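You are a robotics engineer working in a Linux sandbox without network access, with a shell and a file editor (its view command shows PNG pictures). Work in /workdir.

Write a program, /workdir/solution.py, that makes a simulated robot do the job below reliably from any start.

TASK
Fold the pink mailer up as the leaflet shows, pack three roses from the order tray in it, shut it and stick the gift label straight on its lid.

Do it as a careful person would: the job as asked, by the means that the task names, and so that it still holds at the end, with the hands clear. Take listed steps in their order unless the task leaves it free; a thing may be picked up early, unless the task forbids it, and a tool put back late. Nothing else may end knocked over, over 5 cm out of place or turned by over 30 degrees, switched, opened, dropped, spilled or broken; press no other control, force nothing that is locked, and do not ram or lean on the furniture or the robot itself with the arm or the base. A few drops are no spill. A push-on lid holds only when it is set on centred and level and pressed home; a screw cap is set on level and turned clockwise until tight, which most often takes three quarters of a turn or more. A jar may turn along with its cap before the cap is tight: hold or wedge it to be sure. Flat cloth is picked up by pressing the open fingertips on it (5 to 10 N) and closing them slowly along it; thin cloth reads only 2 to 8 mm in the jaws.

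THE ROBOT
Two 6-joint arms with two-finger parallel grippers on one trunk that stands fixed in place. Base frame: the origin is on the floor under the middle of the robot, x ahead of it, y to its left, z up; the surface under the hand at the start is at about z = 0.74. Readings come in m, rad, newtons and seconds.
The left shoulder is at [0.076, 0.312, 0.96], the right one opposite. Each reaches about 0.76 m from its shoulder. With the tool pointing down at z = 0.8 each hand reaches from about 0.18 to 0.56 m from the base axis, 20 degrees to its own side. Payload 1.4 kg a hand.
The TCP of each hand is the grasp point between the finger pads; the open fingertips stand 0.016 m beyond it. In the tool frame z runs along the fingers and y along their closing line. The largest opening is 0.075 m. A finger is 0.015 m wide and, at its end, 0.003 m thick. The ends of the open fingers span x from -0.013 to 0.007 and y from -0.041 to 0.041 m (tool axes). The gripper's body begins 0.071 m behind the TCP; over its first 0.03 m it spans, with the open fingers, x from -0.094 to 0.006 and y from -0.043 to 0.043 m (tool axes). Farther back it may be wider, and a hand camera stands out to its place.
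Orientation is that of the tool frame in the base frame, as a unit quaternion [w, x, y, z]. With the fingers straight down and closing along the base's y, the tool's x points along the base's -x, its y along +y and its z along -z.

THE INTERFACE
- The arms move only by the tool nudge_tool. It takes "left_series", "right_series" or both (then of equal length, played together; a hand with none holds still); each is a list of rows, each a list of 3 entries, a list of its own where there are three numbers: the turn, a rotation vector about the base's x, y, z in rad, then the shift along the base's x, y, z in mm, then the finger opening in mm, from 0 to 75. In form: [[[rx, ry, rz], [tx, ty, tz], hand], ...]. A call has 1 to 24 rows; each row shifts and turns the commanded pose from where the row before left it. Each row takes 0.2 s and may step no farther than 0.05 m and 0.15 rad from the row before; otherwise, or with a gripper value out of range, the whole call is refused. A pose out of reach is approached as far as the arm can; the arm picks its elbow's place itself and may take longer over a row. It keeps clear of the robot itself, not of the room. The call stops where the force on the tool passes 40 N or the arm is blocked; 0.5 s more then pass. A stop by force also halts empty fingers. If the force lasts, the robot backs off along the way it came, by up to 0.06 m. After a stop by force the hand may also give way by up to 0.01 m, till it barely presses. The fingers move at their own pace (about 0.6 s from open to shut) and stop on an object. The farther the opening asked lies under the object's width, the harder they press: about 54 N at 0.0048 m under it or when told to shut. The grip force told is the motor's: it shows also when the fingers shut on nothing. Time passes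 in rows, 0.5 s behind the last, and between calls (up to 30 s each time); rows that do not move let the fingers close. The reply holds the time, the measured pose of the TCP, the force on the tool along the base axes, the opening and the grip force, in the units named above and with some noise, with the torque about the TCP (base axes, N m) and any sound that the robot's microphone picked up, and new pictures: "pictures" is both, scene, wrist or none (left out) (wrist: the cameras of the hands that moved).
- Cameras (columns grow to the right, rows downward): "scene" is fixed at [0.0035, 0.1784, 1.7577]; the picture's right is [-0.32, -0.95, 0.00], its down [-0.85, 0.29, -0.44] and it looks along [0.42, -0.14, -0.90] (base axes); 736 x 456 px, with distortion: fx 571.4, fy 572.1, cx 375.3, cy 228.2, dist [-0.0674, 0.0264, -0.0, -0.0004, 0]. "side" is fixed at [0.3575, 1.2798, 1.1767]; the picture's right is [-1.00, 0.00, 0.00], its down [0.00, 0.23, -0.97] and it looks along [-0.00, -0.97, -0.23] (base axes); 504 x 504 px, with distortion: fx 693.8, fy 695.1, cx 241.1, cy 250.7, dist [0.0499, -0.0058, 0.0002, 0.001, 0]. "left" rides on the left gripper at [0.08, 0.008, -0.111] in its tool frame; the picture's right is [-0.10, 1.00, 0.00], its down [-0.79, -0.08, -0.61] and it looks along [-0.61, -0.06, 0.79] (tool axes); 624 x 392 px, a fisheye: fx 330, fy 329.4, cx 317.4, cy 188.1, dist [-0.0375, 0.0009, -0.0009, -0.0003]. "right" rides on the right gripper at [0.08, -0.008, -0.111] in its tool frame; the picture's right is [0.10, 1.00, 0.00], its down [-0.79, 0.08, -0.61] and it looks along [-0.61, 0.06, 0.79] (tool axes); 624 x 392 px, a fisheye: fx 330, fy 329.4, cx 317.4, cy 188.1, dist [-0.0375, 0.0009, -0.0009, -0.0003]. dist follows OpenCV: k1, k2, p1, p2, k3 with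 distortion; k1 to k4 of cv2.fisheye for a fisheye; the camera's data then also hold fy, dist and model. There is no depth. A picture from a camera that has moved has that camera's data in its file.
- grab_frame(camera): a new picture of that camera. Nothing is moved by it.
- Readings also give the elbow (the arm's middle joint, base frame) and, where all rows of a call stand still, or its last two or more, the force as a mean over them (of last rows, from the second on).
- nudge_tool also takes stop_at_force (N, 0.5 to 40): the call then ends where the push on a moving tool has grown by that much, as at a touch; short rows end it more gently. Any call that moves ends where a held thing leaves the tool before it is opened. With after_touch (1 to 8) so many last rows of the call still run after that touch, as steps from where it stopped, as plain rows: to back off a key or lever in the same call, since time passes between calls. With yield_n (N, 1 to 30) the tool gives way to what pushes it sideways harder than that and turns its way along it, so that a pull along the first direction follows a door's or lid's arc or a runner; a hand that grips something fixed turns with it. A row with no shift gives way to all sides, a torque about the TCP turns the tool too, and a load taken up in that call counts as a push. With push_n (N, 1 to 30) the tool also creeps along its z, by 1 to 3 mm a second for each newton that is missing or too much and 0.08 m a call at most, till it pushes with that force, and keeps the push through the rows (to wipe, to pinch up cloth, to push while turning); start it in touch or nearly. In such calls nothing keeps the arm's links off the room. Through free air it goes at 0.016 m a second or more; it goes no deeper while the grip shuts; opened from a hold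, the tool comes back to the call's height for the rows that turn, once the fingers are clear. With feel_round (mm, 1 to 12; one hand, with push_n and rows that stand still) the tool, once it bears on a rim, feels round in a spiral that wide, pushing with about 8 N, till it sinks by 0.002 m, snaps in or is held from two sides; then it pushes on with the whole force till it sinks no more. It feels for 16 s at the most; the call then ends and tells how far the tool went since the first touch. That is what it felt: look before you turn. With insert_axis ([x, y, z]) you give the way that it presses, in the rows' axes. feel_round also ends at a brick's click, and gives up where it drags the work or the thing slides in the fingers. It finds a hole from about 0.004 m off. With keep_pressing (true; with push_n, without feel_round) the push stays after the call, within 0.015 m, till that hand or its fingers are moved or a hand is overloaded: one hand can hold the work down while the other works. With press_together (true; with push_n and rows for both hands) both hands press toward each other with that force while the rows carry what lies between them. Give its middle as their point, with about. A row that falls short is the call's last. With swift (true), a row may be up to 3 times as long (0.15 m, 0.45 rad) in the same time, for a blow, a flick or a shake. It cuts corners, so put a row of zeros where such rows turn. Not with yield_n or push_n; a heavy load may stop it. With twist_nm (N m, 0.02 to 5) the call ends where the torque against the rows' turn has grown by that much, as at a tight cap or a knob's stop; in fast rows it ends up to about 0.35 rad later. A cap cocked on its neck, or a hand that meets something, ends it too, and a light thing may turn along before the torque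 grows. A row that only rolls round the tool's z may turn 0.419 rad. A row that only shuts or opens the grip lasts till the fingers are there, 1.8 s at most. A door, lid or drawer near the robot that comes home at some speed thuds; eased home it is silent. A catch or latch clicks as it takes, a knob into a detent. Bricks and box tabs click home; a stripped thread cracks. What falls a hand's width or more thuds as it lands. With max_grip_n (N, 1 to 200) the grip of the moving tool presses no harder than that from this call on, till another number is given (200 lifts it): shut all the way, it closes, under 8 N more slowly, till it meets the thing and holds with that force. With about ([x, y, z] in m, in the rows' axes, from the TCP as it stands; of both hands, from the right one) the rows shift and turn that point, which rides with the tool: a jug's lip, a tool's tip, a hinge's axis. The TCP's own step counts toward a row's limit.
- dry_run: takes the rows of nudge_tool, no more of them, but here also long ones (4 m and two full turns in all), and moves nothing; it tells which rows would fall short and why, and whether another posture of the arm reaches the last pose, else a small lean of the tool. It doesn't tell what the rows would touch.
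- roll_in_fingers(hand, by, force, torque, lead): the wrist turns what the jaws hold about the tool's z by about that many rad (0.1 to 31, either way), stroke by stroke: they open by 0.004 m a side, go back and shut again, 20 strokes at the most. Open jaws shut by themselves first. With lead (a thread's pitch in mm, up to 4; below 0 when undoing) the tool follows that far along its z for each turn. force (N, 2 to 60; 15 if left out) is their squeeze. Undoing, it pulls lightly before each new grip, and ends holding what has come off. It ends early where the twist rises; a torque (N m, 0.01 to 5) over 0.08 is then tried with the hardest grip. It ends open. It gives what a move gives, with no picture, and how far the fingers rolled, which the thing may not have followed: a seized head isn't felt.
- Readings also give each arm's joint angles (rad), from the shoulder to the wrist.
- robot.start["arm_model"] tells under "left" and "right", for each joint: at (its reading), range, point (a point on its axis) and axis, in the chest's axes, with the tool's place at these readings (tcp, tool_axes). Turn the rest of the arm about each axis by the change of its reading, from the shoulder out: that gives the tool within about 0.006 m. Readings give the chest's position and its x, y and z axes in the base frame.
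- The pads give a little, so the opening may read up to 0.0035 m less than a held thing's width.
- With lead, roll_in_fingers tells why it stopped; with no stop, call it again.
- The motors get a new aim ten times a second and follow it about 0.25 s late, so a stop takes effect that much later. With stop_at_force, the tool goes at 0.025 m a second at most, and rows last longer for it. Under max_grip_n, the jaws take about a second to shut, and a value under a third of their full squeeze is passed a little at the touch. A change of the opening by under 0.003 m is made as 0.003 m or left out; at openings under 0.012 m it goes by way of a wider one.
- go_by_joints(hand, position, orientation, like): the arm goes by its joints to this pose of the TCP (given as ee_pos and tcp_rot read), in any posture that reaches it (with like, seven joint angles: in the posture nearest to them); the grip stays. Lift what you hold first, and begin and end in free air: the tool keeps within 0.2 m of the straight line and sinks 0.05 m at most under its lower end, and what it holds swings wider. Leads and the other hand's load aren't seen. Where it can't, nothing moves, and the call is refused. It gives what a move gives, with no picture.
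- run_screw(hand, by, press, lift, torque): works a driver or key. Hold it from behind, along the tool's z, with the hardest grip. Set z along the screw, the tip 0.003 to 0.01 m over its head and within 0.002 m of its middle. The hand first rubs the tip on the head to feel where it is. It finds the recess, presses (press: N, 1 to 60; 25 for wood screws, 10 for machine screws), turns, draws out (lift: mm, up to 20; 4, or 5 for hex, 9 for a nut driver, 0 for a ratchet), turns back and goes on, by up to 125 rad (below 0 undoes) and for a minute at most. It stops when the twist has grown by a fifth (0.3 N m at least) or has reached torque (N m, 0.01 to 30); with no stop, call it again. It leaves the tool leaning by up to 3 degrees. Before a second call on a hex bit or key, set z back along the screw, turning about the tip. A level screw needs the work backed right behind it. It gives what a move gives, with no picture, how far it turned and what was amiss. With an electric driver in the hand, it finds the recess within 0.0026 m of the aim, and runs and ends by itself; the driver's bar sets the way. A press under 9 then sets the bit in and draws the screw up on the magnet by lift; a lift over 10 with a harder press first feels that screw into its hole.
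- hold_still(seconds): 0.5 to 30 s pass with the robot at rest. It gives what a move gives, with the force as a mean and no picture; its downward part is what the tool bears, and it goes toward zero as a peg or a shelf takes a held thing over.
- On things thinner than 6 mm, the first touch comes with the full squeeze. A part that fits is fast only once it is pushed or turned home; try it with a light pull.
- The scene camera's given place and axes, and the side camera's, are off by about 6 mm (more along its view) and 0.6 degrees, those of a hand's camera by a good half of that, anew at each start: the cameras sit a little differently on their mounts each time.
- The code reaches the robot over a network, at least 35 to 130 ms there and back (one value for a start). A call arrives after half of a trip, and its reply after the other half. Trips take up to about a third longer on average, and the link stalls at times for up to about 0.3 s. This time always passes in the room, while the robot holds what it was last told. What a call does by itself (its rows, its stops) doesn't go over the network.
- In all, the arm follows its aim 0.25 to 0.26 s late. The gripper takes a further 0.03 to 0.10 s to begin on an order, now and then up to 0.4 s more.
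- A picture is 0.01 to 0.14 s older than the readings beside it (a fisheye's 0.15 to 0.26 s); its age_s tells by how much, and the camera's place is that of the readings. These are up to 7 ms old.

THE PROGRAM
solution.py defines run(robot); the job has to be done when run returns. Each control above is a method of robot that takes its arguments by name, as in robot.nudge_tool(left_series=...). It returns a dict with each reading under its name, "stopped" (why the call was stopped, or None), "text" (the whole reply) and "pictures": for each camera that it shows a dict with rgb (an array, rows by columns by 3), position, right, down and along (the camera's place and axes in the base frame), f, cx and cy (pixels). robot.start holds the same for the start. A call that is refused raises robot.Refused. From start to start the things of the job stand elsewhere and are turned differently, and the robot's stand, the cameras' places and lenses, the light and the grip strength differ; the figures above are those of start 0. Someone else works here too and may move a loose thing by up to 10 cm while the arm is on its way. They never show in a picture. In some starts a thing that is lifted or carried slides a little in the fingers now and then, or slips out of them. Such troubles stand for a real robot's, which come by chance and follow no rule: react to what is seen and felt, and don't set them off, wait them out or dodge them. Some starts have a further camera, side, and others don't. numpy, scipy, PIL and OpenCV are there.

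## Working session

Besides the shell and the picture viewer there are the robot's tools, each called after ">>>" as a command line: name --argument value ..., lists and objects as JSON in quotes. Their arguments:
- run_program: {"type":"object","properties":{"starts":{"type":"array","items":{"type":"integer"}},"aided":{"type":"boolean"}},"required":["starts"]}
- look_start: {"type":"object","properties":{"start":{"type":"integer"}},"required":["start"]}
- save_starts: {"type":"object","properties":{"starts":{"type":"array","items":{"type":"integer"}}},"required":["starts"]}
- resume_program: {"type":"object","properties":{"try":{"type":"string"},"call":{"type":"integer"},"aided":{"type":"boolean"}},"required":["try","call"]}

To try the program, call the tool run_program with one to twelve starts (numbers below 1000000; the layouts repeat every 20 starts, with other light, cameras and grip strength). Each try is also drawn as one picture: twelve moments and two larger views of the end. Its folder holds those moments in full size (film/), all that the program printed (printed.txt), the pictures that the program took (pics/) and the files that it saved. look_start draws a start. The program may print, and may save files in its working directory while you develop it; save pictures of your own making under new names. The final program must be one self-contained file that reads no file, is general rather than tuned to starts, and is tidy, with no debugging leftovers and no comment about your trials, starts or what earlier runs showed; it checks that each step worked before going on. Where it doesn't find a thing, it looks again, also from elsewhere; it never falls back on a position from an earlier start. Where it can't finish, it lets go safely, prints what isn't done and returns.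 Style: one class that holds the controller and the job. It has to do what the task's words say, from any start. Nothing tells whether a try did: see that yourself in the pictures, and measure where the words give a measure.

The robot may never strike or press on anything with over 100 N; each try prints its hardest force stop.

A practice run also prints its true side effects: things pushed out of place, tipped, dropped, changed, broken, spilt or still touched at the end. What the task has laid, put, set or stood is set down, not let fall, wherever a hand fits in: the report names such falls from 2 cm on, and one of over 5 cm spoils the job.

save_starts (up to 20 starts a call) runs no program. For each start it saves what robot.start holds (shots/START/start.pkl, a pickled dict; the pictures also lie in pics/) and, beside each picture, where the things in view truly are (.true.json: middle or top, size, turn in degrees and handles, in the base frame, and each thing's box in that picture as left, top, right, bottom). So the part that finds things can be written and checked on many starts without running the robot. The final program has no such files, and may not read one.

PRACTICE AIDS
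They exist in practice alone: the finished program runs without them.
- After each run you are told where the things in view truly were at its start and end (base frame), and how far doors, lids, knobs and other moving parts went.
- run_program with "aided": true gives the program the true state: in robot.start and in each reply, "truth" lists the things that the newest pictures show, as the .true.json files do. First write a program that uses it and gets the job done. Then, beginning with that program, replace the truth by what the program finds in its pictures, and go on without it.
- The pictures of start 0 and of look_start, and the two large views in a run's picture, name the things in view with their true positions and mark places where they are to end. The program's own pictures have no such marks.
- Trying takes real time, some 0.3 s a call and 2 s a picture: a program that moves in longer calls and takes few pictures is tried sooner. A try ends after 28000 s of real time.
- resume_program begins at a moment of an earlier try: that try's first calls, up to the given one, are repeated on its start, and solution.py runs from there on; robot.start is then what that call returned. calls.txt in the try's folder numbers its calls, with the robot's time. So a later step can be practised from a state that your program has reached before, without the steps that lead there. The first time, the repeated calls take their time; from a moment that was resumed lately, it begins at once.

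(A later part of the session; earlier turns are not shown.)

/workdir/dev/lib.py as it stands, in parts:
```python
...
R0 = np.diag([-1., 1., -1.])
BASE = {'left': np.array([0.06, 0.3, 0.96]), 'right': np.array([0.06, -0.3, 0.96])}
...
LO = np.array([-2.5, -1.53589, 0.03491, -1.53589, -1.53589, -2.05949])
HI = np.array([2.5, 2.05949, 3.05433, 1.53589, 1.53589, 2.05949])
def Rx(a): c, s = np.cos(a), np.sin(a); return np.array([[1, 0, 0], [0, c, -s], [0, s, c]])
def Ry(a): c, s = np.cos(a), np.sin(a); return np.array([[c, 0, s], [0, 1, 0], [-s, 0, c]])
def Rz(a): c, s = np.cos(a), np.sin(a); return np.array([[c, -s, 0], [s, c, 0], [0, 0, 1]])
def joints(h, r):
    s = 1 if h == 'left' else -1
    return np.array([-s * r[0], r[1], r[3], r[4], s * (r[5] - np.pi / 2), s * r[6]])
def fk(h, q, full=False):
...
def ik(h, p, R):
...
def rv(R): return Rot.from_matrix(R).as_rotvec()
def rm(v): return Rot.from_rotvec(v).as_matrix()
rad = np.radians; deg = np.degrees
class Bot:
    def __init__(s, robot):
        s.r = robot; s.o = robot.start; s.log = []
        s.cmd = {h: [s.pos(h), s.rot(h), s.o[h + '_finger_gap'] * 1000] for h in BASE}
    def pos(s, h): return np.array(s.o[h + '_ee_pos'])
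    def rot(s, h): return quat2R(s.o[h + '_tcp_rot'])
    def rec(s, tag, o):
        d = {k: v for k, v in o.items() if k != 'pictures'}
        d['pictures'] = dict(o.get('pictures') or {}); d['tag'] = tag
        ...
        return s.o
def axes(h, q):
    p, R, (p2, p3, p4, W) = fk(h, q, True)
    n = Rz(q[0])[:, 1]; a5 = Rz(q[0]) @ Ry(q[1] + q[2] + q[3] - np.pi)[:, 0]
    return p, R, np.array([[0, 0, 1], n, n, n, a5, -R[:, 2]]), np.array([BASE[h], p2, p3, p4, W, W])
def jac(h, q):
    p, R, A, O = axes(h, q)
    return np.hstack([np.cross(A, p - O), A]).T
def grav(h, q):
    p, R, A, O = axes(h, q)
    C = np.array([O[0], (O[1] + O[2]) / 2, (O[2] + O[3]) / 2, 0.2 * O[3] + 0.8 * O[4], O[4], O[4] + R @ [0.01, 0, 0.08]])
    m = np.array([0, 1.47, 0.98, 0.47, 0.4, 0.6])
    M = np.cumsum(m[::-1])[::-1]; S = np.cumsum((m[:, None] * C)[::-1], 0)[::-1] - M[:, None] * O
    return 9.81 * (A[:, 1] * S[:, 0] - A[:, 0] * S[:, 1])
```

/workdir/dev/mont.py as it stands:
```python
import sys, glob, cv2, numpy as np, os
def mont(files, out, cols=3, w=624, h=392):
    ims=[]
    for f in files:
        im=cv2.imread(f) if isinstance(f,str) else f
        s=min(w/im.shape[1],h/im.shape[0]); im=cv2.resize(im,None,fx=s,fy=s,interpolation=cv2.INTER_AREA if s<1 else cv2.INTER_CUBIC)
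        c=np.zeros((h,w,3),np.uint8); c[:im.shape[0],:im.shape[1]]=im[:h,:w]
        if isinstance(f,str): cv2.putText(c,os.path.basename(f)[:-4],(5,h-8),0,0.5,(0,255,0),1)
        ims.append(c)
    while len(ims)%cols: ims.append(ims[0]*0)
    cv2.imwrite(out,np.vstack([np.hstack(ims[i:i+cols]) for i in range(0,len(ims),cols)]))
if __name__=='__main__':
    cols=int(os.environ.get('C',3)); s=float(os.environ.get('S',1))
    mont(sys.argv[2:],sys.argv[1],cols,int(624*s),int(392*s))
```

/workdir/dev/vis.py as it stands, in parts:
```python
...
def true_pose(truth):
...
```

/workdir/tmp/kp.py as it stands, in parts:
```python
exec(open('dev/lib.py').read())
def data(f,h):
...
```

```bash
cd /workdir; python3 - <<'E'
src=open('dev/lib.py').read()
a=src.index('class Bot'); b=src.index('def axes')
open('dev/lib0.py','w').write(src)
open('dev/lib.py','w').write(src[:a]+src[b:])
E
cat > dev/ctl.py <<'E'
KP = np.array([80., 80, 80, 10, 10, 10])
CAM = {h: (np.array([0.08, 0.008 * s, -0.1107]), Rot.from_matrix(np.array([[-0.098 * s, -0.7866, -0.6097], [0.9952, -0.0776 * s, -0.0599 * s], [0, -0.6126, 0.7904]])).as_matrix()) for h, s in (('left', 1), ('right', -1))}
E0 = np.r_[np.zeros(18), -3.8e-3, -1.8e-3, -.7e-3, -1.2e-3, -1e-3, -1.4e-3, np.zeros(5), -0.005, np.zeros(5)]
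ESD = np.r_[.01, .02, .02, .04, .025, .025, [.003] * 3, [.005] * 3, 1e-5, .002, .002, .01, .02, 1e-5, [.001] * 6, [.004] * 6, [.007] * 3, .02, .02]
def true_fk(h, q, sl, x):
    p, R = fk(h, q + x[:6] + x[12:18] * grav(h, q) + x[18:24] * sl + x[24:30] * (q - [0, .7, 1.3, 1.1, 0, 0]))
    B = Rx(x[33]) @ Ry(x[34])
    return B @ (p - BASE[h]) + BASE[h] + x[30:33], B @ R
def true_cam(h, q, sl, x):
    p, R = true_fk(h, q, sl, x)
    return p + R @ (CAM[h][0] + x[6:9]), R @ rm(x[9:12]) @ CAM[h][1]
def band(h, q):
    return np.array([.006, .014 + .0009 * abs(grav(h, q)[1]), .017, .012, .012, .011])
class Bot:
    def __init__(s, robot, state=None):
        s.r = robot; s.o = robot.start; s.log = []; s.txt = open('log.txt', 'w'); s.n = 0
        s.cmd = {h: s.read(h) for h in BASE}; s.gap = {h: s.o[h + '_finger_gap'] * 1000 for h in BASE}
        s.aim = {h: s.q(h) for h in BASE}; s.sl = {h: np.zeros(6) for h in BASE}
        s.err = {h: E0.copy() for h in BASE}; s.bias = {h: np.zeros(6) for h in BASE}; s.F = {h: np.zeros(3) for h in BASE}
        s.c = np.zeros(3); s.M = np.eye(3); s.ang = {}
        if state: s.__dict__.update(state)
    def state(s): return pickle.loads(pickle.dumps({k: v for k, v in s.__dict__.items() if k not in ('r', 'o', 'log', 'txt')}))
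    def say(s, *a): print(*a, file=s.txt, flush=True)
    def read(s, h): return np.array(s.o[h + '_ee_pos']), fk(h, joints(h, s.o[h + '_joint angles']))[1]
    def q(s, h): return joints(h, s.o[h + '_joint angles'])
    def slack(s, h):
        q = s.q(h); qc = ik(h, *s.cmd[h])
        return np.clip((qc - q - s.bias[h]) / band(h, q), -1, 1)
    def pose(s, h): return true_fk(h, s.q(h), s.slack(h), s.err[h])
    def goal(s, h): return true_fk(h, s.aim[h], s.sl[h], s.err[h])
    def inv(s, h, p, R, sl):
        q0 = ik(h, p, R)
        if q0 is None: raise ValueError('reach %s %s' % (h, p))
        q = q0.copy()
        for i in range(4):
            pp, RR = true_fk(h, q, sl, s.err[h])
            q += np.linalg.solve(jac(h, q), np.r_[p - pp, rv(R @ RR.T)])
        return q
    def rec(s, tag, o):
        d = dict(o); d['pictures'] = dict(o.get('pictures') or {}); d['tag'] = tag; d['state'] = s.state(); s.log.append(d)
    def save(s): pickle.dump(s.log, open('log.pkl', 'wb'))
    def grab(s, cam, tag=''):
        o = s.r.grab_frame(camera=cam); s.n += 1; s.rec(tag, o); s.say(s.n, 'grab', cam, s.truth(o)); return o
    def truth(s, o):
        out = ''
        for t in sorted(o.get('truth') or [], key=lambda t: t['name']):
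            if t['name'] == 'pink mailer': out += f"{t['centre']} y{t['yaw']+90:.0f} t{t['tilt']} "; s.tm = t
            elif 'now' in t:
                k = ''.join(w[0] for w in t['name'].split()[2:]); s.ang[k] = t['now']
                if abs(t['now']) > 0.5: out += f"{k}={t['now']:.0f} "
        return out
    def go(s, step=0.03, turn=0.1, tag='', hold=0, left=None, right=None, **kw):
        paths = {h: (w if isinstance(w, list) else [w]) for h, w in (('left', left), ('right', right)) if w is not None}
        cur = {h: [*s.goal(h), s.gap[h], s.F[h]] for h in paths}; seq = {h: [] for h in paths}
        for k in range(max(len(w) for w in paths.values())):
            tg = {}
            for h, w in paths.items():
                t = list(w[min(k, len(w) - 1)]); t += [None, np.zeros(3)][len(t) - 2:]
                tg[h] = [cur[h][i] if t[i] is None else t[i] for i in range(4)]
            n = max(max(1, int(np.ceil(max(np.linalg.norm(tg[h][0] - cur[h][0]) / step, np.linalg.norm(rv(tg[h][1] @ cur[h][1].T)) / turn, np.linalg.norm(tg[h][3] - cur[h][3]) / 2)))) for h in paths)
            for i in range(1, n + 1):
                for h in paths:
                    a, b, f = cur[h], tg[h], i / n
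                    seq[h].append((a[0] + (b[0] - a[0]) * f, rm(rv(b[1] @ a[1].T) * f) @ a[1], b[2], a[3] + (b[3] - a[3]) * f))
            cur = tg
        rows = {h: [] for h in paths}; sts = {h: [] for h in paths}
        st = {h: (s.aim[h], s.sl[h], s.cmd[h]) for h in paths}
        for i in range(len(next(iter(seq.values()))) + hold):
            new = {}
            for h in paths:
                p, R, g, F = seq[h][min(i, len(seq[h]) - 1)]; aim, sl, cmd = st[h]
                q = s.inv(h, p, R, sl); sl2 = np.clip(sl + (q - aim) / 0.002, -1, 1); q = q - s.err[h][18:24] * (sl2 - sl)
                qc = q + s.bias[h] + sl2 * band(h, q) + jac(h, q).T @ np.r_[F, np.cross(R[:, 2] * 0.016, F)] / KP
                if (qc < LO).any() or (qc > HI).any() or qc[2] < 0.4: s.say('LIMIT', h, qc)
                new[h] = (q, sl2, fk(h, np.clip(qc, LO + 0.01, HI - 0.01)), g, F)
            n = max(int(np.ceil(max(np.linalg.norm(new[h][2][0] - st[h][2][0]) / 0.049, np.linalg.norm(rv(new[h][2][1] @ st[h][2][1].T)) / 0.148, 0.1))) for h in paths)
            for h in paths:
                dp = new[h][2][0] - st[h][2][0]; dr = rv(new[h][2][1] @ st[h][2][1].T)
                for j in range(1, n + 1):
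                    rows[h].append([(dr / n).tolist(), (dp * 1000 / n).tolist(), float(np.clip(new[h][3], 0, 75))])
                    sts[h].append((*new[h][:2], (st[h][2][0] + dp * j / n, rm(dr * j / n) @ st[h][2][1]), *new[h][3:]))
                st[h] = new[h][:3]
        N = len(next(iter(rows.values()))); pics = kw.pop('pictures', 'none')
        for i in range(0, N, 24):
            s.o = s.r.nudge_tool(**{h + '_series': r[i:i + 24] for h, r in rows.items()}, pictures=pics if i + 24 >= N else 'none', **kw); s.n += 1
            for h in paths: s.aim[h], s.sl[h], s.cmd[h], s.gap[h], s.F[h] = sts[h][min(i + 24, N) - 1]
            extra = [l for l in s.o['text'].split('\n') if not l.startswith(('t:', 'left_', 'right_', 'chest', 'left joints', 'right joints'))]
            if extra: s.say('   !!', extra)
            if s.o['stopped']:
                s.say('STOPPED', tag, s.o['stopped'])
                for h in paths: s.cmd[h] = s.read(h); s.aim[h] = s.q(h); s.sl[h] = np.zeros(6); s.F[h] = np.zeros(3)
                break
        t = s.truth(s.o); s.rec(tag, s.o)
        for h in paths:
            p, R = s.pose(h); tip = p + R[:, 2] * 0.016; want = cur[h][0] + cur[h][1][:, 2] * 0.016
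            s.say(f"{s.n} {tag} {h[0]} tip={np.round(s.M.T@(tip-s.c)*1000,1).tolist()} d={np.round(s.M.T@(tip-want)*1000,1).tolist()} F={np.round(s.M.T@s.o[h+'_contact_force']).astype(int).tolist()} g={s.o[h+'_finger_gap']*1000:.1f} {t}"); t = ''
        return s.o
    def W(s, u, v, z, R, gap=None, F=(0, 0, 0), at=(0, 0, 16)):
        R = s.M @ R
        return (s.c + (s.M @ [u, v, z] - R @ at) / 1000, R, gap, s.M @ np.array(F, float))
    def sync(s):
        s.c, y = true_pose(s.o['truth']); s.M = Rz(y)
def ori(spin, lean=0, toward=0):
    return Rz(rad(toward)) @ Ry(rad(lean)) @ Rz(rad(spin - toward)) @ R0
E
cat > dev/calib.py <<'E'
exec(open('dev/lib.py').read()); exec(open('dev/vis.py').read()); exec(open('dev/ctl.py').read())
D=pickle.load(open('tmp/cal.pkl','rb')); out={}
for (r,h),L in D.items():
    Q=np.array([l['q'] for l in L]);E=np.array([l['qc']-l['q'] for l in L])[1:];dq=np.diff(Q,axis=0); bias=[]
    for j in range(6):
        k=np.abs(dq[:,j])>0.03; bias.append(np.linalg.lstsq(np.c_[np.sign(dq[k,j]),np.ones(k.sum())],E[k,j])[0][1])
    bias=np.array(bias)*[0,1,1,.7,0,0]
    L=[l for l in L if l['e']<0.5 and l['n']>100]
    def res(x):
        o=[]
        for l in L:
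            P,RR=true_cam(h,l['q'],np.clip((l['qc']-l['q']-bias)/band(h,l['q']),-1,1),x)
            o.append(np.r_[(P+RR[:,2]*.2-l['p']-l['R'][:,2]*.2)/.0004,deg(rv(RR@l['R'].T))/.1])
        return np.r_[np.ravel(o),(x-E0)/ESD]
    s=least_squares(res,E0,x_scale=ESD); print(r,h,np.std(s.fun[:-35]),np.round(s.x*1000,1).tolist())
    d=out.setdefault(r,dict(err={},bias={})); d['err'][h]=s.x; d['bias'][h]=bias
pickle.dump(out,open('dev/cal_states.pkl','wb'))
E
python3 dev/calib.py
cat > dev/mk.py <<'E'
import sys, pickle, base64
exp=sys.argv[1]; st=None
if len(sys.argv)==3: st=pickle.load(open('/workdir/dev/cal_states.pkl','rb'))[int(sys.argv[2])]
if len(sys.argv)==4:
    st=[l['state'] for l in pickle.load(open(f'/workdir/runs/{sys.argv[2]}/log.pkl','rb')) if l['state']['n']==int(sys.argv[3])][-1]
src=''.join(open(f'/workdir/dev/{f}.py').read() for f in ('lib','vis','ctl',exp))
src+=f'''
import base64, traceback
STATE=pickle.loads(base64.b64decode({base64.b64encode(pickle.dumps(st))!r}))
def run(robot):
    b = Bot(robot, STATE)
    try: exp(b)
    except Exception: traceback.print_exc(); b.say(traceback.format_exc())
    b.save()
'''
open('/workdir/solution.py','w').write(src)
E
cat > dev/e4.py <<'E'
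def exp(b):
    b.sync(); W = b.W
    RL = ori(-90, 20, 90)
    RR = ori(0, 25, -90)
    b.go(left=[W(0, 200, 200, RL, 40), W(0, 50, 40, RL)], right=[W(0, -230, 150, RR, 0), W(0, -230, 20, RR)], tag='ap', hold=2, pictures='wrist')
    for z in (12, 8, 6, 4, 2, 0, -2):
        b.go(left=W(0, 50, z + 3, RL), right=W(0, -230, z, RR), step=0.005, tag='down')
    for f in (2, 4, 6):
        b.go(left=W(0, 50, 3, RL, F=(0, 0, -f)), right=W(0, -230, 1, RR, F=(0, 0, -f)), tag='press')
    b.go(right=W(0, -230, 1, RR, F=(0, 0, -0.3)), tag='rel')
    for v in (-222, -216, -212, -208, -204, -200):
        b.go(right=W(0, v, 1, RR, F=(0, 0, -0.3)), step=0.004, tag='slide')
    b.grab('right')
    for z in (4, 7, 10, 14, 18):
        b.go(right=W(0, -200, z, RR), step=0.004, tag='lift')
    b.grab('right')
    b.go(right=W(0, -190, 18, RR), step=0.004, tag='in', pictures='wrist')
E
python3 dev/mk.py e4 5
```

```text
5 right 1.1707474123725126 [7.3, -9.6, -1.2, 22.2, -27.2, 22.5, 1.3, 0.3, 0.4, -4.1, 4.4, -1.0, -0.0, 0.9, 1.8, 7.4, 22.8, -0.0, -3.6, -2.0, -0.9, -1.7, -1.3, -1.3, 1.4, -1.4, -2.0, -3.5, 3.1, -0.1, 6.6, 3.7, -2.9, -3.0, -9.2]
5 left 0.9786016241331081 [-1.3, -4.7, 5.2, 64.8, 8.8, 26.1, 5.0, 3.4, -1.1, -0.4, 0.9, -2.1, 0.0, -0.1, 0.5, 8.1, 8.7, -0.0, -3.1, -2.0, -1.1, -1.0, -0.4, -1.0, -2.5, 1.2, -5.4, -4.3, -1.6, 0.5, 16.6, -0.1, -4.2, 11.3, -3.3]
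17 right 1.1858413562830394 [6.2, 28.2, 11.6, -46.2, 2.9, -14.3, 2.9, -5.0, -2.1, 2.9, 4.4, 2.2, -0.0, 0.1, 0.3, 5.3, 32.6, 0.0, -2.6, -1.4, -0.7, -0.8, -0.7, -1.9, -4.4, -1.1, -6.0, -4.7, -2.7, 0.5, -8.5, -0.2, -1.1, 5.4, -37.3]
17 left 0.9499781519415208 [-3.5, 16.1, 12.7, 10.1, 5.0, -2.3, 1.6, -0.4, -1.0, 4.6, -1.1, 0.3, 0.0, 0.2, 0.3, 8.7, 20.6, -0.0, -3.6, -1.1, -1.4, -2.2, -0.9, -1.4, -1.9, -3.3, -6.1, -1.3, 1.9, 0.6, 5.8, -1.2, -2.8, 0.8, -26.5]
15 right 0.8050836721333693 [1.1, -0.9, 15.2, 26.7, 8.4, 37.1, -1.7, -0.6, 4.5, -1.3, 3.2, -1.2, 0.0, 1.0, 0.6, 9.5, 22.2, -0.0, -3.7, -2.5, -0.5, -1.9, -1.1, -1.1, 1.3, -1.1, -4.4, -4.3, -0.4, 0.3, 10.6, 1.8, -3.4, -2.8, -21.3]
15 left 0.837780344460891 [-3.8, 1.4, -0.5, 28.7, 15.7, -10.4, 0.8, 0.7, -7.9, 7.9, -7.0, 0.2, -0.0, 0.7, 1.5, 7.0, 17.7, -0.0, -3.9, -1.8, -1.0, -0.1, -1.1, -1.0, -1.6, 0.4, -0.3, -1.9, -2.3, 0.5, 7.3, -3.1, -2.2, -1.6, -13.5]
```

>>> run_program --starts '[5]' --aided true

```text
start 5: the program ran to its end; ended at 28 s after 27 calls; force stops 0; side effects: gift mailer is still touched; picture: runs/005_start5/film.png
truly, at the start (base frame, m): pink mailer middle [0.375, -0.074, 0.741], turned -93.0 degrees; rose middle [0.431, 0.299, 0.769], turned -173.0 degrees; pink mailer inside top [0.379, -0.075, 0.743], turned -93.0 degrees; rose middle [0.396, 0.232, 0.769], turned 117.0 degrees; rose middle [0.507, 0.288, 0.769], turned -103.0 degrees; gift label middle [0.42, -0.405, 0.815], turned -66.0 degrees; pink mailer front wall middle [0.293, -0.07, 0.741], turned to -0.0 degrees (shut 90.0, open 0.0); pink mailer right front ear middle [0.288, -0.178, 0.741], turned to -0.0 degrees (shut 90.0, open 0.0); pink mailer right outer wall middle [0.369, -0.191, 0.741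], turned to 0.0 degrees (shut 90.0, open 0.0); pink mailer right wall top middle [0.367, -0.223, 0.741], turned to -0.0 degrees (shut 90.0, open 0.0); pink mailer right inner wall middle [0.365, -0.254, 0.741], turned to -0.0 degrees (shut 90.0, open 0.0); pink mailer back wall middle [0.458, -0.079, 0.741], turned to -0.0 degrees (shut 90.0, open 0.0); pink mailer right back ear middle [0.45, -0.187, 0.741], turned to 0.0 degrees (shut 90.0, open 0.0); pink mailer left front ear middle [0.3, 0.038, 0.741], turned to -0.0 degrees (shut 90.0, open 0.0); pink mailer left outer wall middle [0.381, 0.043, 0.741], turned to 0.0 degrees (shut 90.0, open 0.0); pink mailer left wall top middle [0.383, 0.074, 0.741], turned to -0.0 degrees (shut 90.0, open 0.0)
truly, at the end (base frame, m): pink mailer middle [0.375, -0.074, 0.741], turned -93.0 degrees; rose middle [0.431, 0.299, 0.769], turned -173.0 degrees; pink mailer inside top [0.379, -0.075, 0.743], turned -93.0 degrees; rose middle [0.396, 0.232, 0.769], turned 117.0 degrees; rose middle [0.507, 0.288, 0.769], turned -103.0 degrees; gift label middle [0.42, -0.405, 0.815], turned -66.0 degrees; pink mailer right inner wall middle [0.365, -0.254, 0.741], turned to 0.0 degrees (shut 90.0, open 0.0); pink mailer left outer wall middle [0.381, 0.043, 0.741], turned to 0.0 degrees (shut 90.0, open 0.0); pink mailer right wall top middle [0.367, -0.223, 0.741], turned to 0.0 degrees (shut 90.0, open 0.0); pink mailer right outer wall middle [0.369, -0.191, 0.741], turned to -0.0 degrees (shut 90.0, open 0.0); pink mailer left wall top middle [0.383, 0.074, 0.741], turned to -0.0 degrees (shut 90.0, open 0.0); pink mailer left front ear middle [0.3, 0.038, 0.741], turned to 0.0 degrees (shut 90.0, open 0.0); pink mailer front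 wall middle [0.293, -0.07, 0.741], turned to 0.0 degrees (shut 90.0, open 0.0); pink mailer left back ear middle [0.462, 0.03, 0.741], turned to 0.0 degrees (shut 90.0, open 0.0); pink mailer back wall middle [0.458, -0.079, 0.741], turned to 0.0 degrees (shut 90.0, open 0.0); pink mailer left inner wall middle [0.385, 0.106, 0.741], turned to -0.0 degrees (shut 90.0, open 0.0)
truly, parts that move: pink mailer front wall turns from 90 (shut) to 0 (open) degrees: -0 at the start, -0 to -0 on the way, 0 at the end; pink mailer right front ear turns from 90 (shut) to 0 (open) degrees: -0 at the start, -0 to -0 on the way, -0 at the end; pink mailer right outer wall turns from 90 (shut) to 0 (open) degrees: 0 at the start, 0 to 0 on the way, -0 at the end; pink mailer right wall top turns from 90 (shut) to 0 (open) degrees: -0 at the start, -0 to -0 on the way, 0 at the end; pink mailer right inner wall turns from 90 (shut) to 0 (open) degrees: -0 at the start, -0 to -0 on the way, 0 at the end; pink mailer back wall turns from 90 (shut) to 0 (open) degrees: -0 at the start, -0 to -0 on the way, 0 at the end; pink mailer right back ear turns from 90 (shut) to 0 (open) degrees: 0 at the start, 0 to 0 on the way, 0 at the end; pink mailer left front ear turns from 90 (shut) to 0 (open) degrees: -0 at the start, -0 to -0 on the way, 0 at the end
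```

```bash
cd /workdir; d=$(ls -dt runs/* | head -1); cat $d/log.txt
```

```text
2 ap l tip=[-4.3, 51.7, 41.0] d=[-4.3, 1.7, 1.0] F=[-3, 4, 1] g=39.9 [0.375, -0.074, 0.741] y-3 t0 
2 ap r tip=[-3.7, -228.9, 36.3] d=[-3.7, 1.1, 16.3] F=[-3, -1, 13] g=0.0 
3 down l tip=[-4.4, 52.3, 14.2] d=[-4.4, 2.3, -0.8] F=[-1, 1, 2] g=39.9 [0.375, -0.074, 0.741] y-3 t0 
3 down r tip=[-3.1, -228.4, 36.3] d=[-3.1, 1.6, 24.3] F=[-5, -1, 18] g=0.0 
4 down l tip=[-4.8, 51.0, 10.2] d=[-4.8, 1.0, -0.8] F=[0, 0, 2] g=39.9 [0.375, -0.074, 0.741] y-3 t0 
4 down r tip=[-2.6, -228.5, 36.3] d=[-2.6, 1.5, 28.3] F=[-5, -3, 21] g=0.0 
5 down l tip=[-4.5, 50.7, 7.5] d=[-4.5, 0.7, -1.5] F=[0, 0, 1] g=39.9 [0.375, -0.074, 0.741] y-3 t0 
5 down r tip=[-3.1, -227.7, 36.3] d=[-3.1, 2.3, 30.3] F=[-5, -2, 22] g=0.0 
6 down l tip=[-3.2, 51.3, 6.8] d=[-3.2, 1.3, -0.2] F=[1, 0, 3] g=39.9 [0.375, -0.074, 0.741] y-3 t0 
6 down r tip=[-3.4, -228.0, 35.9] d=[-3.4, 2.0, 31.9] F=[-7, -3, 24] g=0.0 
7 down l tip=[-5.2, 51.4, 4.4] d=[-5.2, 1.4, -0.6] F=[0, 0, 1] g=39.9 [0.375, -0.074, 0.741] y-3 t0 
7 down r tip=[-2.9, -227.9, 36.2] d=[-2.9, 2.1, 34.2] F=[-6, -4, 24] g=0.0 
8 down l tip=[-5.3, 51.6, 3.6] d=[-5.3, 1.6, 0.6] F=[-1, 1, 3] g=39.9 [0.375, -0.074, 0.741] y-3 t0 
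8 down r tip=[-3.1, -227.6, 35.9] d=[-3.1, 2.4, 35.9] F=[-7, -3, 26] g=0.0 
9 down l tip=[-4.9, 51.2, 3.7] d=[-4.9, 1.2, 2.7] F=[0, 0, 6] g=39.9 [0.375, -0.074, 0.741] y-3 t0 
9 down r tip=[-3.2, -227.5, 35.7] d=[-3.2, 2.5, 37.7] F=[-7, -4, 28] g=0.0 
10 press l tip=[-4.9, 51.3, 4.3] d=[-4.9, 1.3, 1.3] F=[-1, 0, 1] g=39.9 [0.375, -0.074, 0.741] y-3 t0 
10 press r tip=[-2.0, -227.8, 37.0] d=[-2.0, 2.2, 36.0] F=[-4, -3, 20] g=0.0 
11 press l tip=[-6.1, 51.0, 3.8] d=[-6.1, 1.0, 0.8] F=[1, -2, 2] g=39.9 [0.375, -0.074, 0.741] y-3 t0 
11 press r tip=[-1.9, -228.1, 36.8] d=[-1.9, 1.9, 35.8] F=[-4, -2, 21] g=0.0 
12 press l tip=[-5.2, 51.5, 4.3] d=[-5.2, 1.5, 1.3] F=[0, -1, 3] g=39.9 [0.375, -0.074, 0.741] y-3 t0 
12 press r tip=[-2.7, -228.0, 36.6] d=[-2.7, 2.0, 35.6] F=[-5, -3, 21] g=0.0 
13 rel r tip=[-1.9, -227.5, 37.2] d=[-1.9, 2.5, 36.2] F=[-3, -2, 18] g=0.0 [0.375, -0.074, 0.741] y-3 t0 
14 slide r tip=[-1.8, -225.9, 36.6] d=[-1.8, -3.9, 35.6] F=[-4, -8, 20] g=0.0 [0.375, -0.074, 0.741] y-3 t0 
15 slide r tip=[2.4, -222.4, 32.8] d=[2.4, -6.4, 31.8] F=[-5, -7, 18] g=0.0 [0.375, -0.074, 0.741] y-3 t0 
16 slide r tip=[4.9, -218.5, 30.8] d=[4.9, -6.5, 29.8] F=[-4, -7, 17] g=0.0 [0.375, -0.074, 0.741] y-3 t0 
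17 slide r tip=[6.7, -216.9, 30.0] d=[6.7, -8.9, 29.0] F=[-4, -7, 18] g=0.0 [0.375, -0.074, 0.741] y-3 t0 
18 slide r tip=[7.0, -216.6, 29.5] d=[7.0, -12.6, 28.5] F=[-4, -10, 18] g=0.0 [0.375, -0.074, 0.741] y-3 t0 
19 slide r tip=[6.8, -216.4, 28.8] d=[6.8, -16.4, 27.8] F=[-4, -10, 17] g=0.0 [0.375, -0.074, 0.741] y-3 t0 
20 grab right [0.375, -0.074, 0.741] y-3 t0 
21 lift r tip=[6.9, -216.6, 29.4] d=[6.9, -16.6, 25.4] F=[-5, -8, 15] g=0.0 [0.375, -0.074, 0.741] y-3 t0 
22 lift r tip=[6.3, -216.5, 29.4] d=[6.3, -16.5, 22.4] F=[-7, -7, 11] g=0.0 [0.375, -0.074, 0.741] y-3 t0 
23 lift r tip=[6.6, -216.6, 29.8] d=[6.6, -16.6, 19.8] F=[-6, -7, 10] g=0.0 [0.375, -0.074, 0.741] y-3 t0 
24 lift r tip=[6.9, -217.1, 29.7] d=[6.9, -17.1, 15.7] F=[-6, -7, 8] g=0.0 [0.375, -0.074, 0.741] y-3 t0 
25 lift r tip=[6.5, -199.3, 30.8] d=[6.5, 0.7, 12.8] F=[-4, 1, 1] g=0.0 [0.375, -0.074, 0.741] y-3 t0 
26 grab right [0.375, -0.074, 0.741] y-3 t0 
27 in r tip=[5.7, -192.0, 26.0] d=[5.7, -2.0, 8.0] F=[1, -1, 1] g=0.0 [0.375, -0.074, 0.741] y-3 t0 
```

```bash
cd /workdir; cat > dev/e4.py <<'E'
def exp(b):
    b.sync(); W = b.W
    RH = ori(60, 15, -120)
    RL = ori(0, 25, 90)
    b.go(right=[W(0, 0, 100, RH, 40), W(0, 0, 15, RH)], left=[W(0, 230, 150, RL, 0), W(0, 230, 20, RL)], tag='ap', hold=2, pictures='wrist')
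    b.go(right=[W(0, 0, 3, RH), W(0, 0, 3, RH, F=(0, 0, -8))], left=W(0, 230, 8, RL), step=0.005, tag='press')
    for z in (4, 2, 0, -2):
        b.go(left=W(0, 230, z, RL), step=0.005, tag='down')
    for v in (222, 216, 212, 208, 204, 200):
        b.go(left=W(0, v, 0, RL, F=(0, 0, -0.3)), step=0.004, tag='slide')
    b.grab('left')
    for z in (4, 7, 10, 14, 18):
        b.go(left=W(0, 200, z, RL), step=0.004, tag='lift')
    b.grab('left')
    b.go(left=W(0, 190, 18, RL), step=0.004, tag='in', pictures='wrist')
E
python3 dev/mk.py e4 5
```

```text
(no output)
```

>>> run_program --starts '[5]' --aided true

```text
start 5: the program ran to its end; ended at 21 s after 20 calls; force stops 0; side effects: gift mailer is still touched; picture: runs/006_start5/film.png
truly, at the start (base frame, m): pink mailer middle [0.375, -0.074, 0.741], turned -93.0 degrees; rose middle [0.431, 0.299, 0.769], turned -173.0 degrees; pink mailer inside top [0.379, -0.075, 0.743], turned -93.0 degrees; rose middle [0.396, 0.232, 0.769], turned 117.0 degrees; rose middle [0.507, 0.288, 0.769], turned -103.0 degrees; gift label middle [0.42, -0.405, 0.815], turned -66.0 degrees; pink mailer front wall middle [0.293, -0.07, 0.741], turned to -0.0 degrees (shut 90.0, open 0.0); pink mailer right front ear middle [0.288, -0.178, 0.741], turned to -0.0 degrees (shut 90.0, open 0.0); pink mailer right outer wall middle [0.369, -0.191, 0.741], turned to 0.0 degrees (shut 90.0, open 0.0); pink mailer right wall top middle [0.367, -0.223, 0.741], turned to -0.0 degrees (shut 90.0, open 0.0); pink mailer right inner wall middle [0.365, -0.254, 0.741], turned to -0.0 degrees (shut 90.0, open 0.0); pink mailer back wall middle [0.458, -0.079, 0.741], turned to -0.0 degrees (shut 90.0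, open 0.0); pink mailer right back ear middle [0.45, -0.187, 0.741], turned to 0.0 degrees (shut 90.0, open 0.0); pink mailer left front ear middle [0.3, 0.038, 0.741], turned to -0.0 degrees (shut 90.0, open 0.0); pink mailer left outer wall middle [0.381, 0.043, 0.741], turned to 0.0 degrees (shut 90.0, open 0.0); pink mailer left wall top middle [0.383, 0.074, 0.741], turned to -0.0 degrees (shut 90.0, open 0.0)
truly, at the end (base frame, m): pink mailer middle [0.375, -0.074, 0.741], turned -93.0 degrees; rose middle [0.431, 0.299, 0.769], turned -173.0 degrees; pink mailer inside top [0.379, -0.075, 0.743], turned -93.0 degrees; rose middle [0.396, 0.232, 0.769], turned 117.0 degrees; rose middle [0.507, 0.288, 0.769], turned -103.0 degrees; gift label middle [0.42, -0.405, 0.815], turned -66.0 degrees; pink mailer left inner wall middle [0.385, 0.106, 0.742], turned to 0.0 degrees (shut 90.0, open 0.0); pink mailer left wall top middle [0.383, 0.074, 0.742], turned to -0.0 degrees (shut 90.0, open 0.0); pink mailer front wall middle [0.293, -0.07, 0.741], turned to 0.0 degrees (shut 90.0, open 0.0); pink mailer left outer wall middle [0.381, 0.043, 0.742], turned to 0.0 degrees (shut 90.0, open 0.0); pink mailer back wall middle [0.458, -0.079, 0.741], turned to 0.0 degrees (shut 90.0, open 0.0); pink mailer right outer wall middle [0.369, -0.191, 0.741], turned to 0.0 degrees (shut 90.0, open 0.0); pink mailer left back ear middle [0.462, 0.03, 0.741], turned to 0.0 degrees (shut 90.0, open 0.0); pink mailer left front ear middle [0.3, 0.038, 0.741], turned to 0.0 degrees (shut 90.0, open 0.0); pink mailer right front ear middle [0.288, -0.178, 0.741], turned to 0.0 degrees (shut 90.0, open 0.0); pink mailer right back ear middle [0.45, -0.187, 0.741], turned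 to 0.0 degrees (shut 90.0, open 0.0)
truly, parts that move: pink mailer front wall turns from 90 (shut) to 0 (open) degrees: -0 at the start, -0 to -0 on the way, 0 at the end; pink mailer right front ear turns from 90 (shut) to 0 (open) degrees: -0 at the start, -0 to -0 on the way, 0 at the end; pink mailer right outer wall turns from 90 (shut) to 0 (open) degrees: 0 at the start, 0 to 0 on the way, 0 at the end; pink mailer right wall top turns from 90 (shut) to 0 (open) degrees: -0 at the start, -0 to -0 on the way, -0 at the end; pink mailer right inner wall turns from 90 (shut) to 0 (open) degrees: -0 at the start, -0 to -0 on the way, -0 at the end; pink mailer back wall turns from 90 (shut) to 0 (open) degrees: -0 at the start, -0 to -0 on the way, 0 at the end; pink mailer right back ear turns from 90 (shut) to 0 (open) degrees: 0 at the start, 0 to 0 on the way, 0 at the end; pink mailer left front ear turns from 90 (shut) to 0 (open) degrees: -0 at the start, -0 to -0 on the way, 0 at the end
```

```bash
cd /workdir; d=$(ls -dt runs/* | head -1); cat $d/log.txt
```

```text
1 ap l tip=[-7.4, 229.4, 16.3] d=[-7.4, -0.6, -3.7] F=[0, 1, 2] g=0.0 [0.375, -0.074, 0.741] y-3 t0 
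1 ap r tip=[-2.3, 0.6, 13.3] d=[-2.3, 0.6, -1.7] F=[1, 1, 2] g=39.9 
2 press l tip=[-6.1, 228.2, 7.6] d=[-6.1, -1.8, -0.4] F=[1, 0, 2] g=0.0 [0.375, -0.074, 0.741] y-3 t0 
2 press r tip=[-3.8, 0.5, 3.0] d=[-3.8, 0.5, -0.0] F=[1, 0, 11] g=39.9 
3 down l tip=[-5.1, 227.2, 6.2] d=[-5.1, -2.8, 2.2] F=[0, 0, 4] g=0.0 [0.375, -0.074, 0.741] y-3 t0 
4 down l tip=[-4.7, 225.8, 5.2] d=[-4.7, -4.2, 3.2] F=[-1, 1, 3] g=0.0 [0.375, -0.074, 0.741] y-3 t0 
5 down l tip=[-4.7, 225.0, 3.9] d=[-4.7, -5.0, 3.9] F=[0, 0, 3] g=0.0 [0.375, -0.074, 0.741] y-3 t0 
6 down l tip=[-4.2, 224.6, 2.7] d=[-4.2, -5.4, 4.7] F=[1, 1, 5] g=0.0 [0.375, -0.074, 0.741] y-3 t0 
7 slide l tip=[-2.4, 220.8, 1.2] d=[-2.4, -1.2, 1.2] F=[-1, 1, -2] g=0.0 [0.375, -0.074, 0.741] y-3 t0 
8 slide l tip=[0.8, 216.5, 2.5] d=[0.8, 0.5, 2.5] F=[-1, 1, 0] g=0.0 [0.375, -0.074, 0.741] y-3 t0 
9 slide l tip=[0.9, 213.1, 2.1] d=[0.9, 1.1, 2.1] F=[-2, 2, 0] g=0.0 [0.375, -0.074, 0.741] y-3 t0 
10 slide l tip=[0.9, 209.6, 2.3] d=[0.9, 1.6, 2.3] F=[-2, 0, 1] g=0.0 [0.375, -0.074, 0.741] y-3 t0 
11 slide l tip=[1.2, 208.2, 1.5] d=[1.2, 4.2, 1.5] F=[-4, 2, 3] g=0.0 [0.375, -0.074, 0.741] y-3 t0 
12 slide l tip=[1.6, 207.9, 1.4] d=[1.6, 7.9, 1.4] F=[-4, 4, 6] g=0.0 [0.375, -0.074, 0.741] y-3 t0 
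13 grab left [0.375, -0.074, 0.741] y-3 t0 
14 lift l tip=[1.2, 207.7, 1.9] d=[1.2, 7.7, -2.1] F=[0, 3, -1] g=0.0 [0.375, -0.074, 0.741] y-3 t0 
15 lift l tip=[1.2, 204.7, 3.7] d=[1.2, 4.7, -3.3] F=[1, 1, -3] g=0.0 [0.375, -0.074, 0.741] y-3 t0 
16 lift l tip=[3.8, 203.3, 8.7] d=[3.8, 3.3, -1.3] F=[2, 1, -2] g=0.0 [0.375, -0.074, 0.741] y-3 t0 
17 lift l tip=[5.0, 202.9, 11.8] d=[5.0, 2.9, -2.2] F=[2, 1, -2] g=0.0 [0.375, -0.074, 0.741] y-3 t0 
18 lift l tip=[4.0, 202.9, 15.3] d=[4.0, 2.9, -2.7] F=[1, 1, -2] g=0.0 [0.375, -0.074, 0.741] y-3 t0 
19 grab left [0.375, -0.074, 0.741] y-3 t0 
20 in l tip=[0.9, 192.7, 16.3] d=[0.9, 2.7, -1.7] F=[-3, 1, 1] g=0.0 [0.375, -0.074, 0.741] y-3 t0 
```

```bash
cd /workdir; cat > dev/jerr.py <<'E'
import sys
exec(open('dev/lib.py').read()); exec(open('dev/vis.py').read()); exec(open('dev/ctl.py').read())
L=pickle.load(open(sys.argv[1]+'/log.pkl','rb')); h=sys.argv[2]; q0=None
for l in L:
    if 't' not in l: continue
    s=l['state']; q=joints(h,l[h+'_joint angles']); qc=ik(h,*s['cmd'][h])
    if q0 is None: q0=q
    I=lambda x: ' '.join('%4d'%v for v in np.round(x*1000))
    print(s['n'],l['tag'][:5].ljust(5),'dq',I(q-q0),'| q-aim',I(q-s['aim'][h]),'| qc-q',I(qc-q),'| sl',' '.join('%4.1f'%v for v in s['sl'][h][:4])); q0=q
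E
python3 dev/jerr.py runs/006_start5 left;  python3 dev/jerr.py runs/005_start5 right | head -12; cd runs/006_start5/pics; C=2 S=1.4 python3 /workdir/dev/mont.py /workdir/tmp/a.png $(ls *_left.png | sed -n '3,4p')
```

```text
1 ap    dq    0    0    0    0    0    0 | q-aim   -3    4   15   -1    2    5 | qc-q   -3   13   11  -16  -12    6 | sl -1.0  1.0  1.0 -1.0
2 press dq    0   26    3  -33   -7    1 | q-aim   -3   -2   11    5   -6    5 | qc-q   -3   19   15  -22   -5    6 | sl -1.0  1.0  1.0 -1.0
3 down  dq    0    5    0   -9   -5    0 | q-aim   -3   -8    9    8  -11    5 | qc-q   -3   24   17  -26    0    6 | sl -1.0  1.0  1.0 -1.0
4 down  dq    0    5    0   -7   -7    4 | q-aim   -3   -8    8    8  -18    9 | qc-q   -3   25   18  -25    7    2 | sl -1.0  1.0  1.0 -1.0
5 down  dq    0    5    0   -5   -5    0 | q-aim   -3   -9    7    9  -23    9 | qc-q   -3   25   19  -26   12    2 | sl -1.0  1.0  1.0 -1.0
6 down  dq    0    4    0   -6   -2    2 | q-aim   -3  -10    7    9  -25   11 | qc-q   -3   27   19  -27   14    0 | sl -1.0  1.0  1.0 -1.0
7 slide dq  -19   -4   -2  -15   17   10 | q-aim    0   -6    9   -3   -9   -3 | qc-q   -6  -20   -8  -15   11   13 | sl -1.0 -1.0 -0.5 -1.0
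8 slide dq  -12    0   -8   -5    6   16 | q-aim    4   -8    4   -1   -5   -5 | qc-q  -10   -6  -12  -16   14   15 | sl -1.0 -0.4 -1.0 -1.0
9 slide dq  -11    2   -2   -4    5   10 | q-aim    4   -8    4   -1   -1   -6 | qc-q  -10    4  -11  -16   15   17 | sl -1.0  0.0 -1.0 -1.0
10 slide dq  -10    0    0   -5    2    9 | q-aim    4  -10    6   -2    0   -9 | qc-q  -10   17  -14  -15   14   19 | sl -1.0  0.5 -1.0 -1.0
11 slide dq   -4    2    0   -5    3   12 | q-aim   11  -10    8   -3    2   -9 | qc-q  -17   28  -16  -14   12   19 | sl -1.0  1.0 -1.0 -1.0
12 slide dq   -3    0   -2    1    7    9 | q-aim   18  -11    9    1    8  -11 | qc-q  -24   29  -16  -19    7   22 | sl -1.0  1.0 -1.0 -1.0
14 lift  dq   -9   -4  -10   18   17    3 | q-aim    9    0    0    5   25   -8 | qc-q  -15  -27   -9    2  -13   18 | sl -0.9 -1.0 -1.0  1.0
15 lift  dq   -9   -3   -6    8    4    6 | q-aim    0    5   -4    4   29   -2 | qc-q   -5  -32   -4    3  -17   11 | sl -0.9 -1.0 -1.0  1.0
16 lift  dq    0  -14    0    0   -4    1 | q-aim    0   -1   -3   -6   25   -1 | qc-q   -5  -26   -5   13  -13   10 | sl -0.8 -1.0 -1.0  1.0
17 lift  dq    0   -9   -1    4    0    0 | q-aim   -1    0   -2  -15   25    0 | qc-q   -4  -27   -7   21  -13    9 | sl -0.8 -1.0 -1.0  1.0
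18 lift  dq    0  -10    0   12    0    0 | q-aim   -1    1    1  -16   25    0 | qc-q   -3  -28   -9   22  -13    8 | sl -0.7 -1.0 -1.0  1.0
20 in    dq  -28    3   -2   -3    0   27 | q-aim   -2   -4    6   -8   22   -2 | qc-q   -4   20  -14  -10  -10   13 | sl -1.0  1.0 -1.0 -1.0
2 ap    dq    0    0    0    0    0    0 | q-aim   -4  -37  -11   67   11    4 | qc-q   -2   59   22  -78    1    6 | sl -0.9  1.0  1.0 -1.0
3 down  dq   -5    4    0   -2   16    0 | q-aim   -9  -54  -16   91   27    4 | qc-q    3   77   26 -102  -15    6 | sl -0.9  1.0  1.0 -1.0
4 down  dq   -2    1    0   -2    5    0 | q-aim  -11  -64  -18  102   32    4 | qc-q    5   87   28 -113  -20    6 | sl -0.9  1.0  1.0 -1.0
5 down  dq    0    0    2    0    4    0 | q-aim  -11  -70  -17  108   36    4 | qc-q    5   92   27 -119  -24    6 | sl -0.9  1.0  1.0 -1.0
6 down  dq   -2    2    0    0    2    0 | q-aim  -13  -73  -18  115   38    4 | qc-q    7   96   28 -126  -26    6 | sl -0.9  1.0  1.0 -1.0
7 down  dq   -2    0    0   -1    5    1 | q-aim  -15  -79  -19  120   43    5 | qc-q    9  101   29 -131  -31    5 | sl -0.9  1.0  1.0 -1.0
8 down  dq   -1    2    0    0    3    0 | q-aim  -16  -82  -19  126   46    5 | qc-q   10  105   30 -138  -34    4 | sl -0.9  1.0  1.0 -1.0
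9 down  dq   -2    2    0    0    4    0 | q-aim  -18  -86  -20  133   50    5 | qc-q   12  109   30 -144  -38    4 | sl -0.9  1.0  1.0 -1.0
10 press dq    0   -4   -2    1    0    0 | q-aim  -18  -77  -21  121   50    5 | qc-q   12   64   25 -120  -53    8 | sl -0.9 -1.0  0.5  1.0
11 press dq    0    0    0   -1   -2    0 | q-aim  -18  -77  -20  120   48    5 | qc-q   12   71   27 -132  -65   12 | sl -0.9 -1.0  0.5  1.0
12 press dq    0    0    2    0    0    0 | q-aim  -18  -77  -18  120   48    5 | qc-q   12   78   28 -144  -80   16 | sl -0.9 -1.0  0.5  1.0
13 rel   dq    0    0   -2    1    4    0 | q-aim  -18  -77  -20  121   52    5 | qc-q   12   58   22 -110  -43    5 | sl -0.9 -1.0  0.5  1.0
```

View /workdir/tmp/a.png

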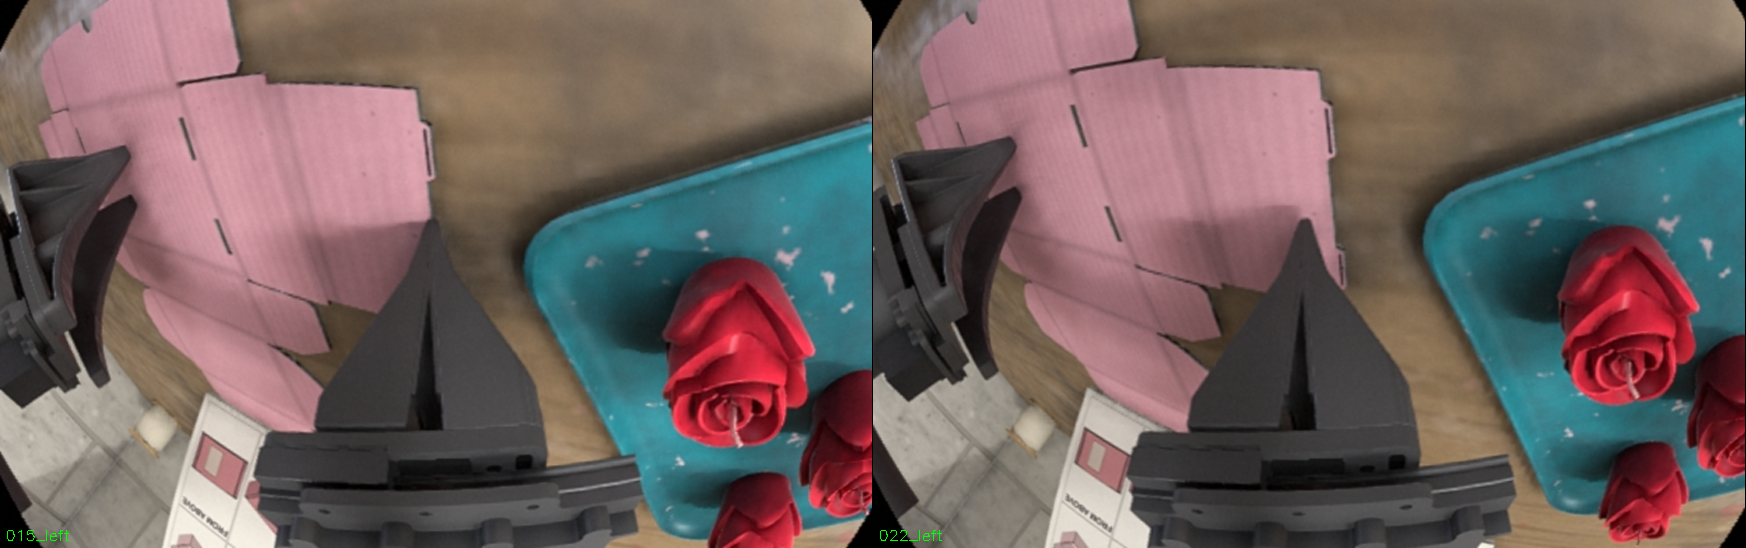

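```bash
cd /workdir; cat > dev/e4.py <<'E'
def exp(b):
    b.sync(); W = b.W
    RH = ori(30, 20, -50)
    RL = ori(-90, 12, 180); G = 40
    at = (0, -G / 2, 16)
    b.go(right=[W(30, -60, 100, RH, 30), W(30, -60, 15, RH)], left=[W(-125, 55, 150, RL, G, at=at), W(-125, 55, 20, RL, at=at)], tag='ap', hold=2, pictures='wrist')
    b.go(right=[W(30, -60, 3, RH), W(30, -60, 3, RH, F=(0, 0, -8))], left=W(-125, 55, 5, RL, at=at), step=0.005, tag='press')
    b.go(left=W(-125, 55, -1, RL, at=at), step=0.003, tag='down')
    b.go(left=W(-111, 55, -0.5, RL, at=at), step=0.003, tag='slide')
    b.go(left=W(-111, 55, -0.5, RL, F=(2, 0, 0), at=at), step=0.003, tag='push', pictures='wrist')
    for a in (5, 10, 20, 30, 40, 50):
        c, s = np.cos(rad(a)), np.sin(rad(a))
        b.go(left=W(-54 - 57 * c, 55, 57 * s, RL, F=(2 * c, 0, -2 * s), at=at), step=0.003, tag='arc%d' % a)
    b.grab('left')
    b.go(left=W(-125, 55, 30, RL, at=at), step=0.01, tag='off')
    b.grab('left')
E
python3 dev/mk.py e4 5
```

```text
(no output)
```

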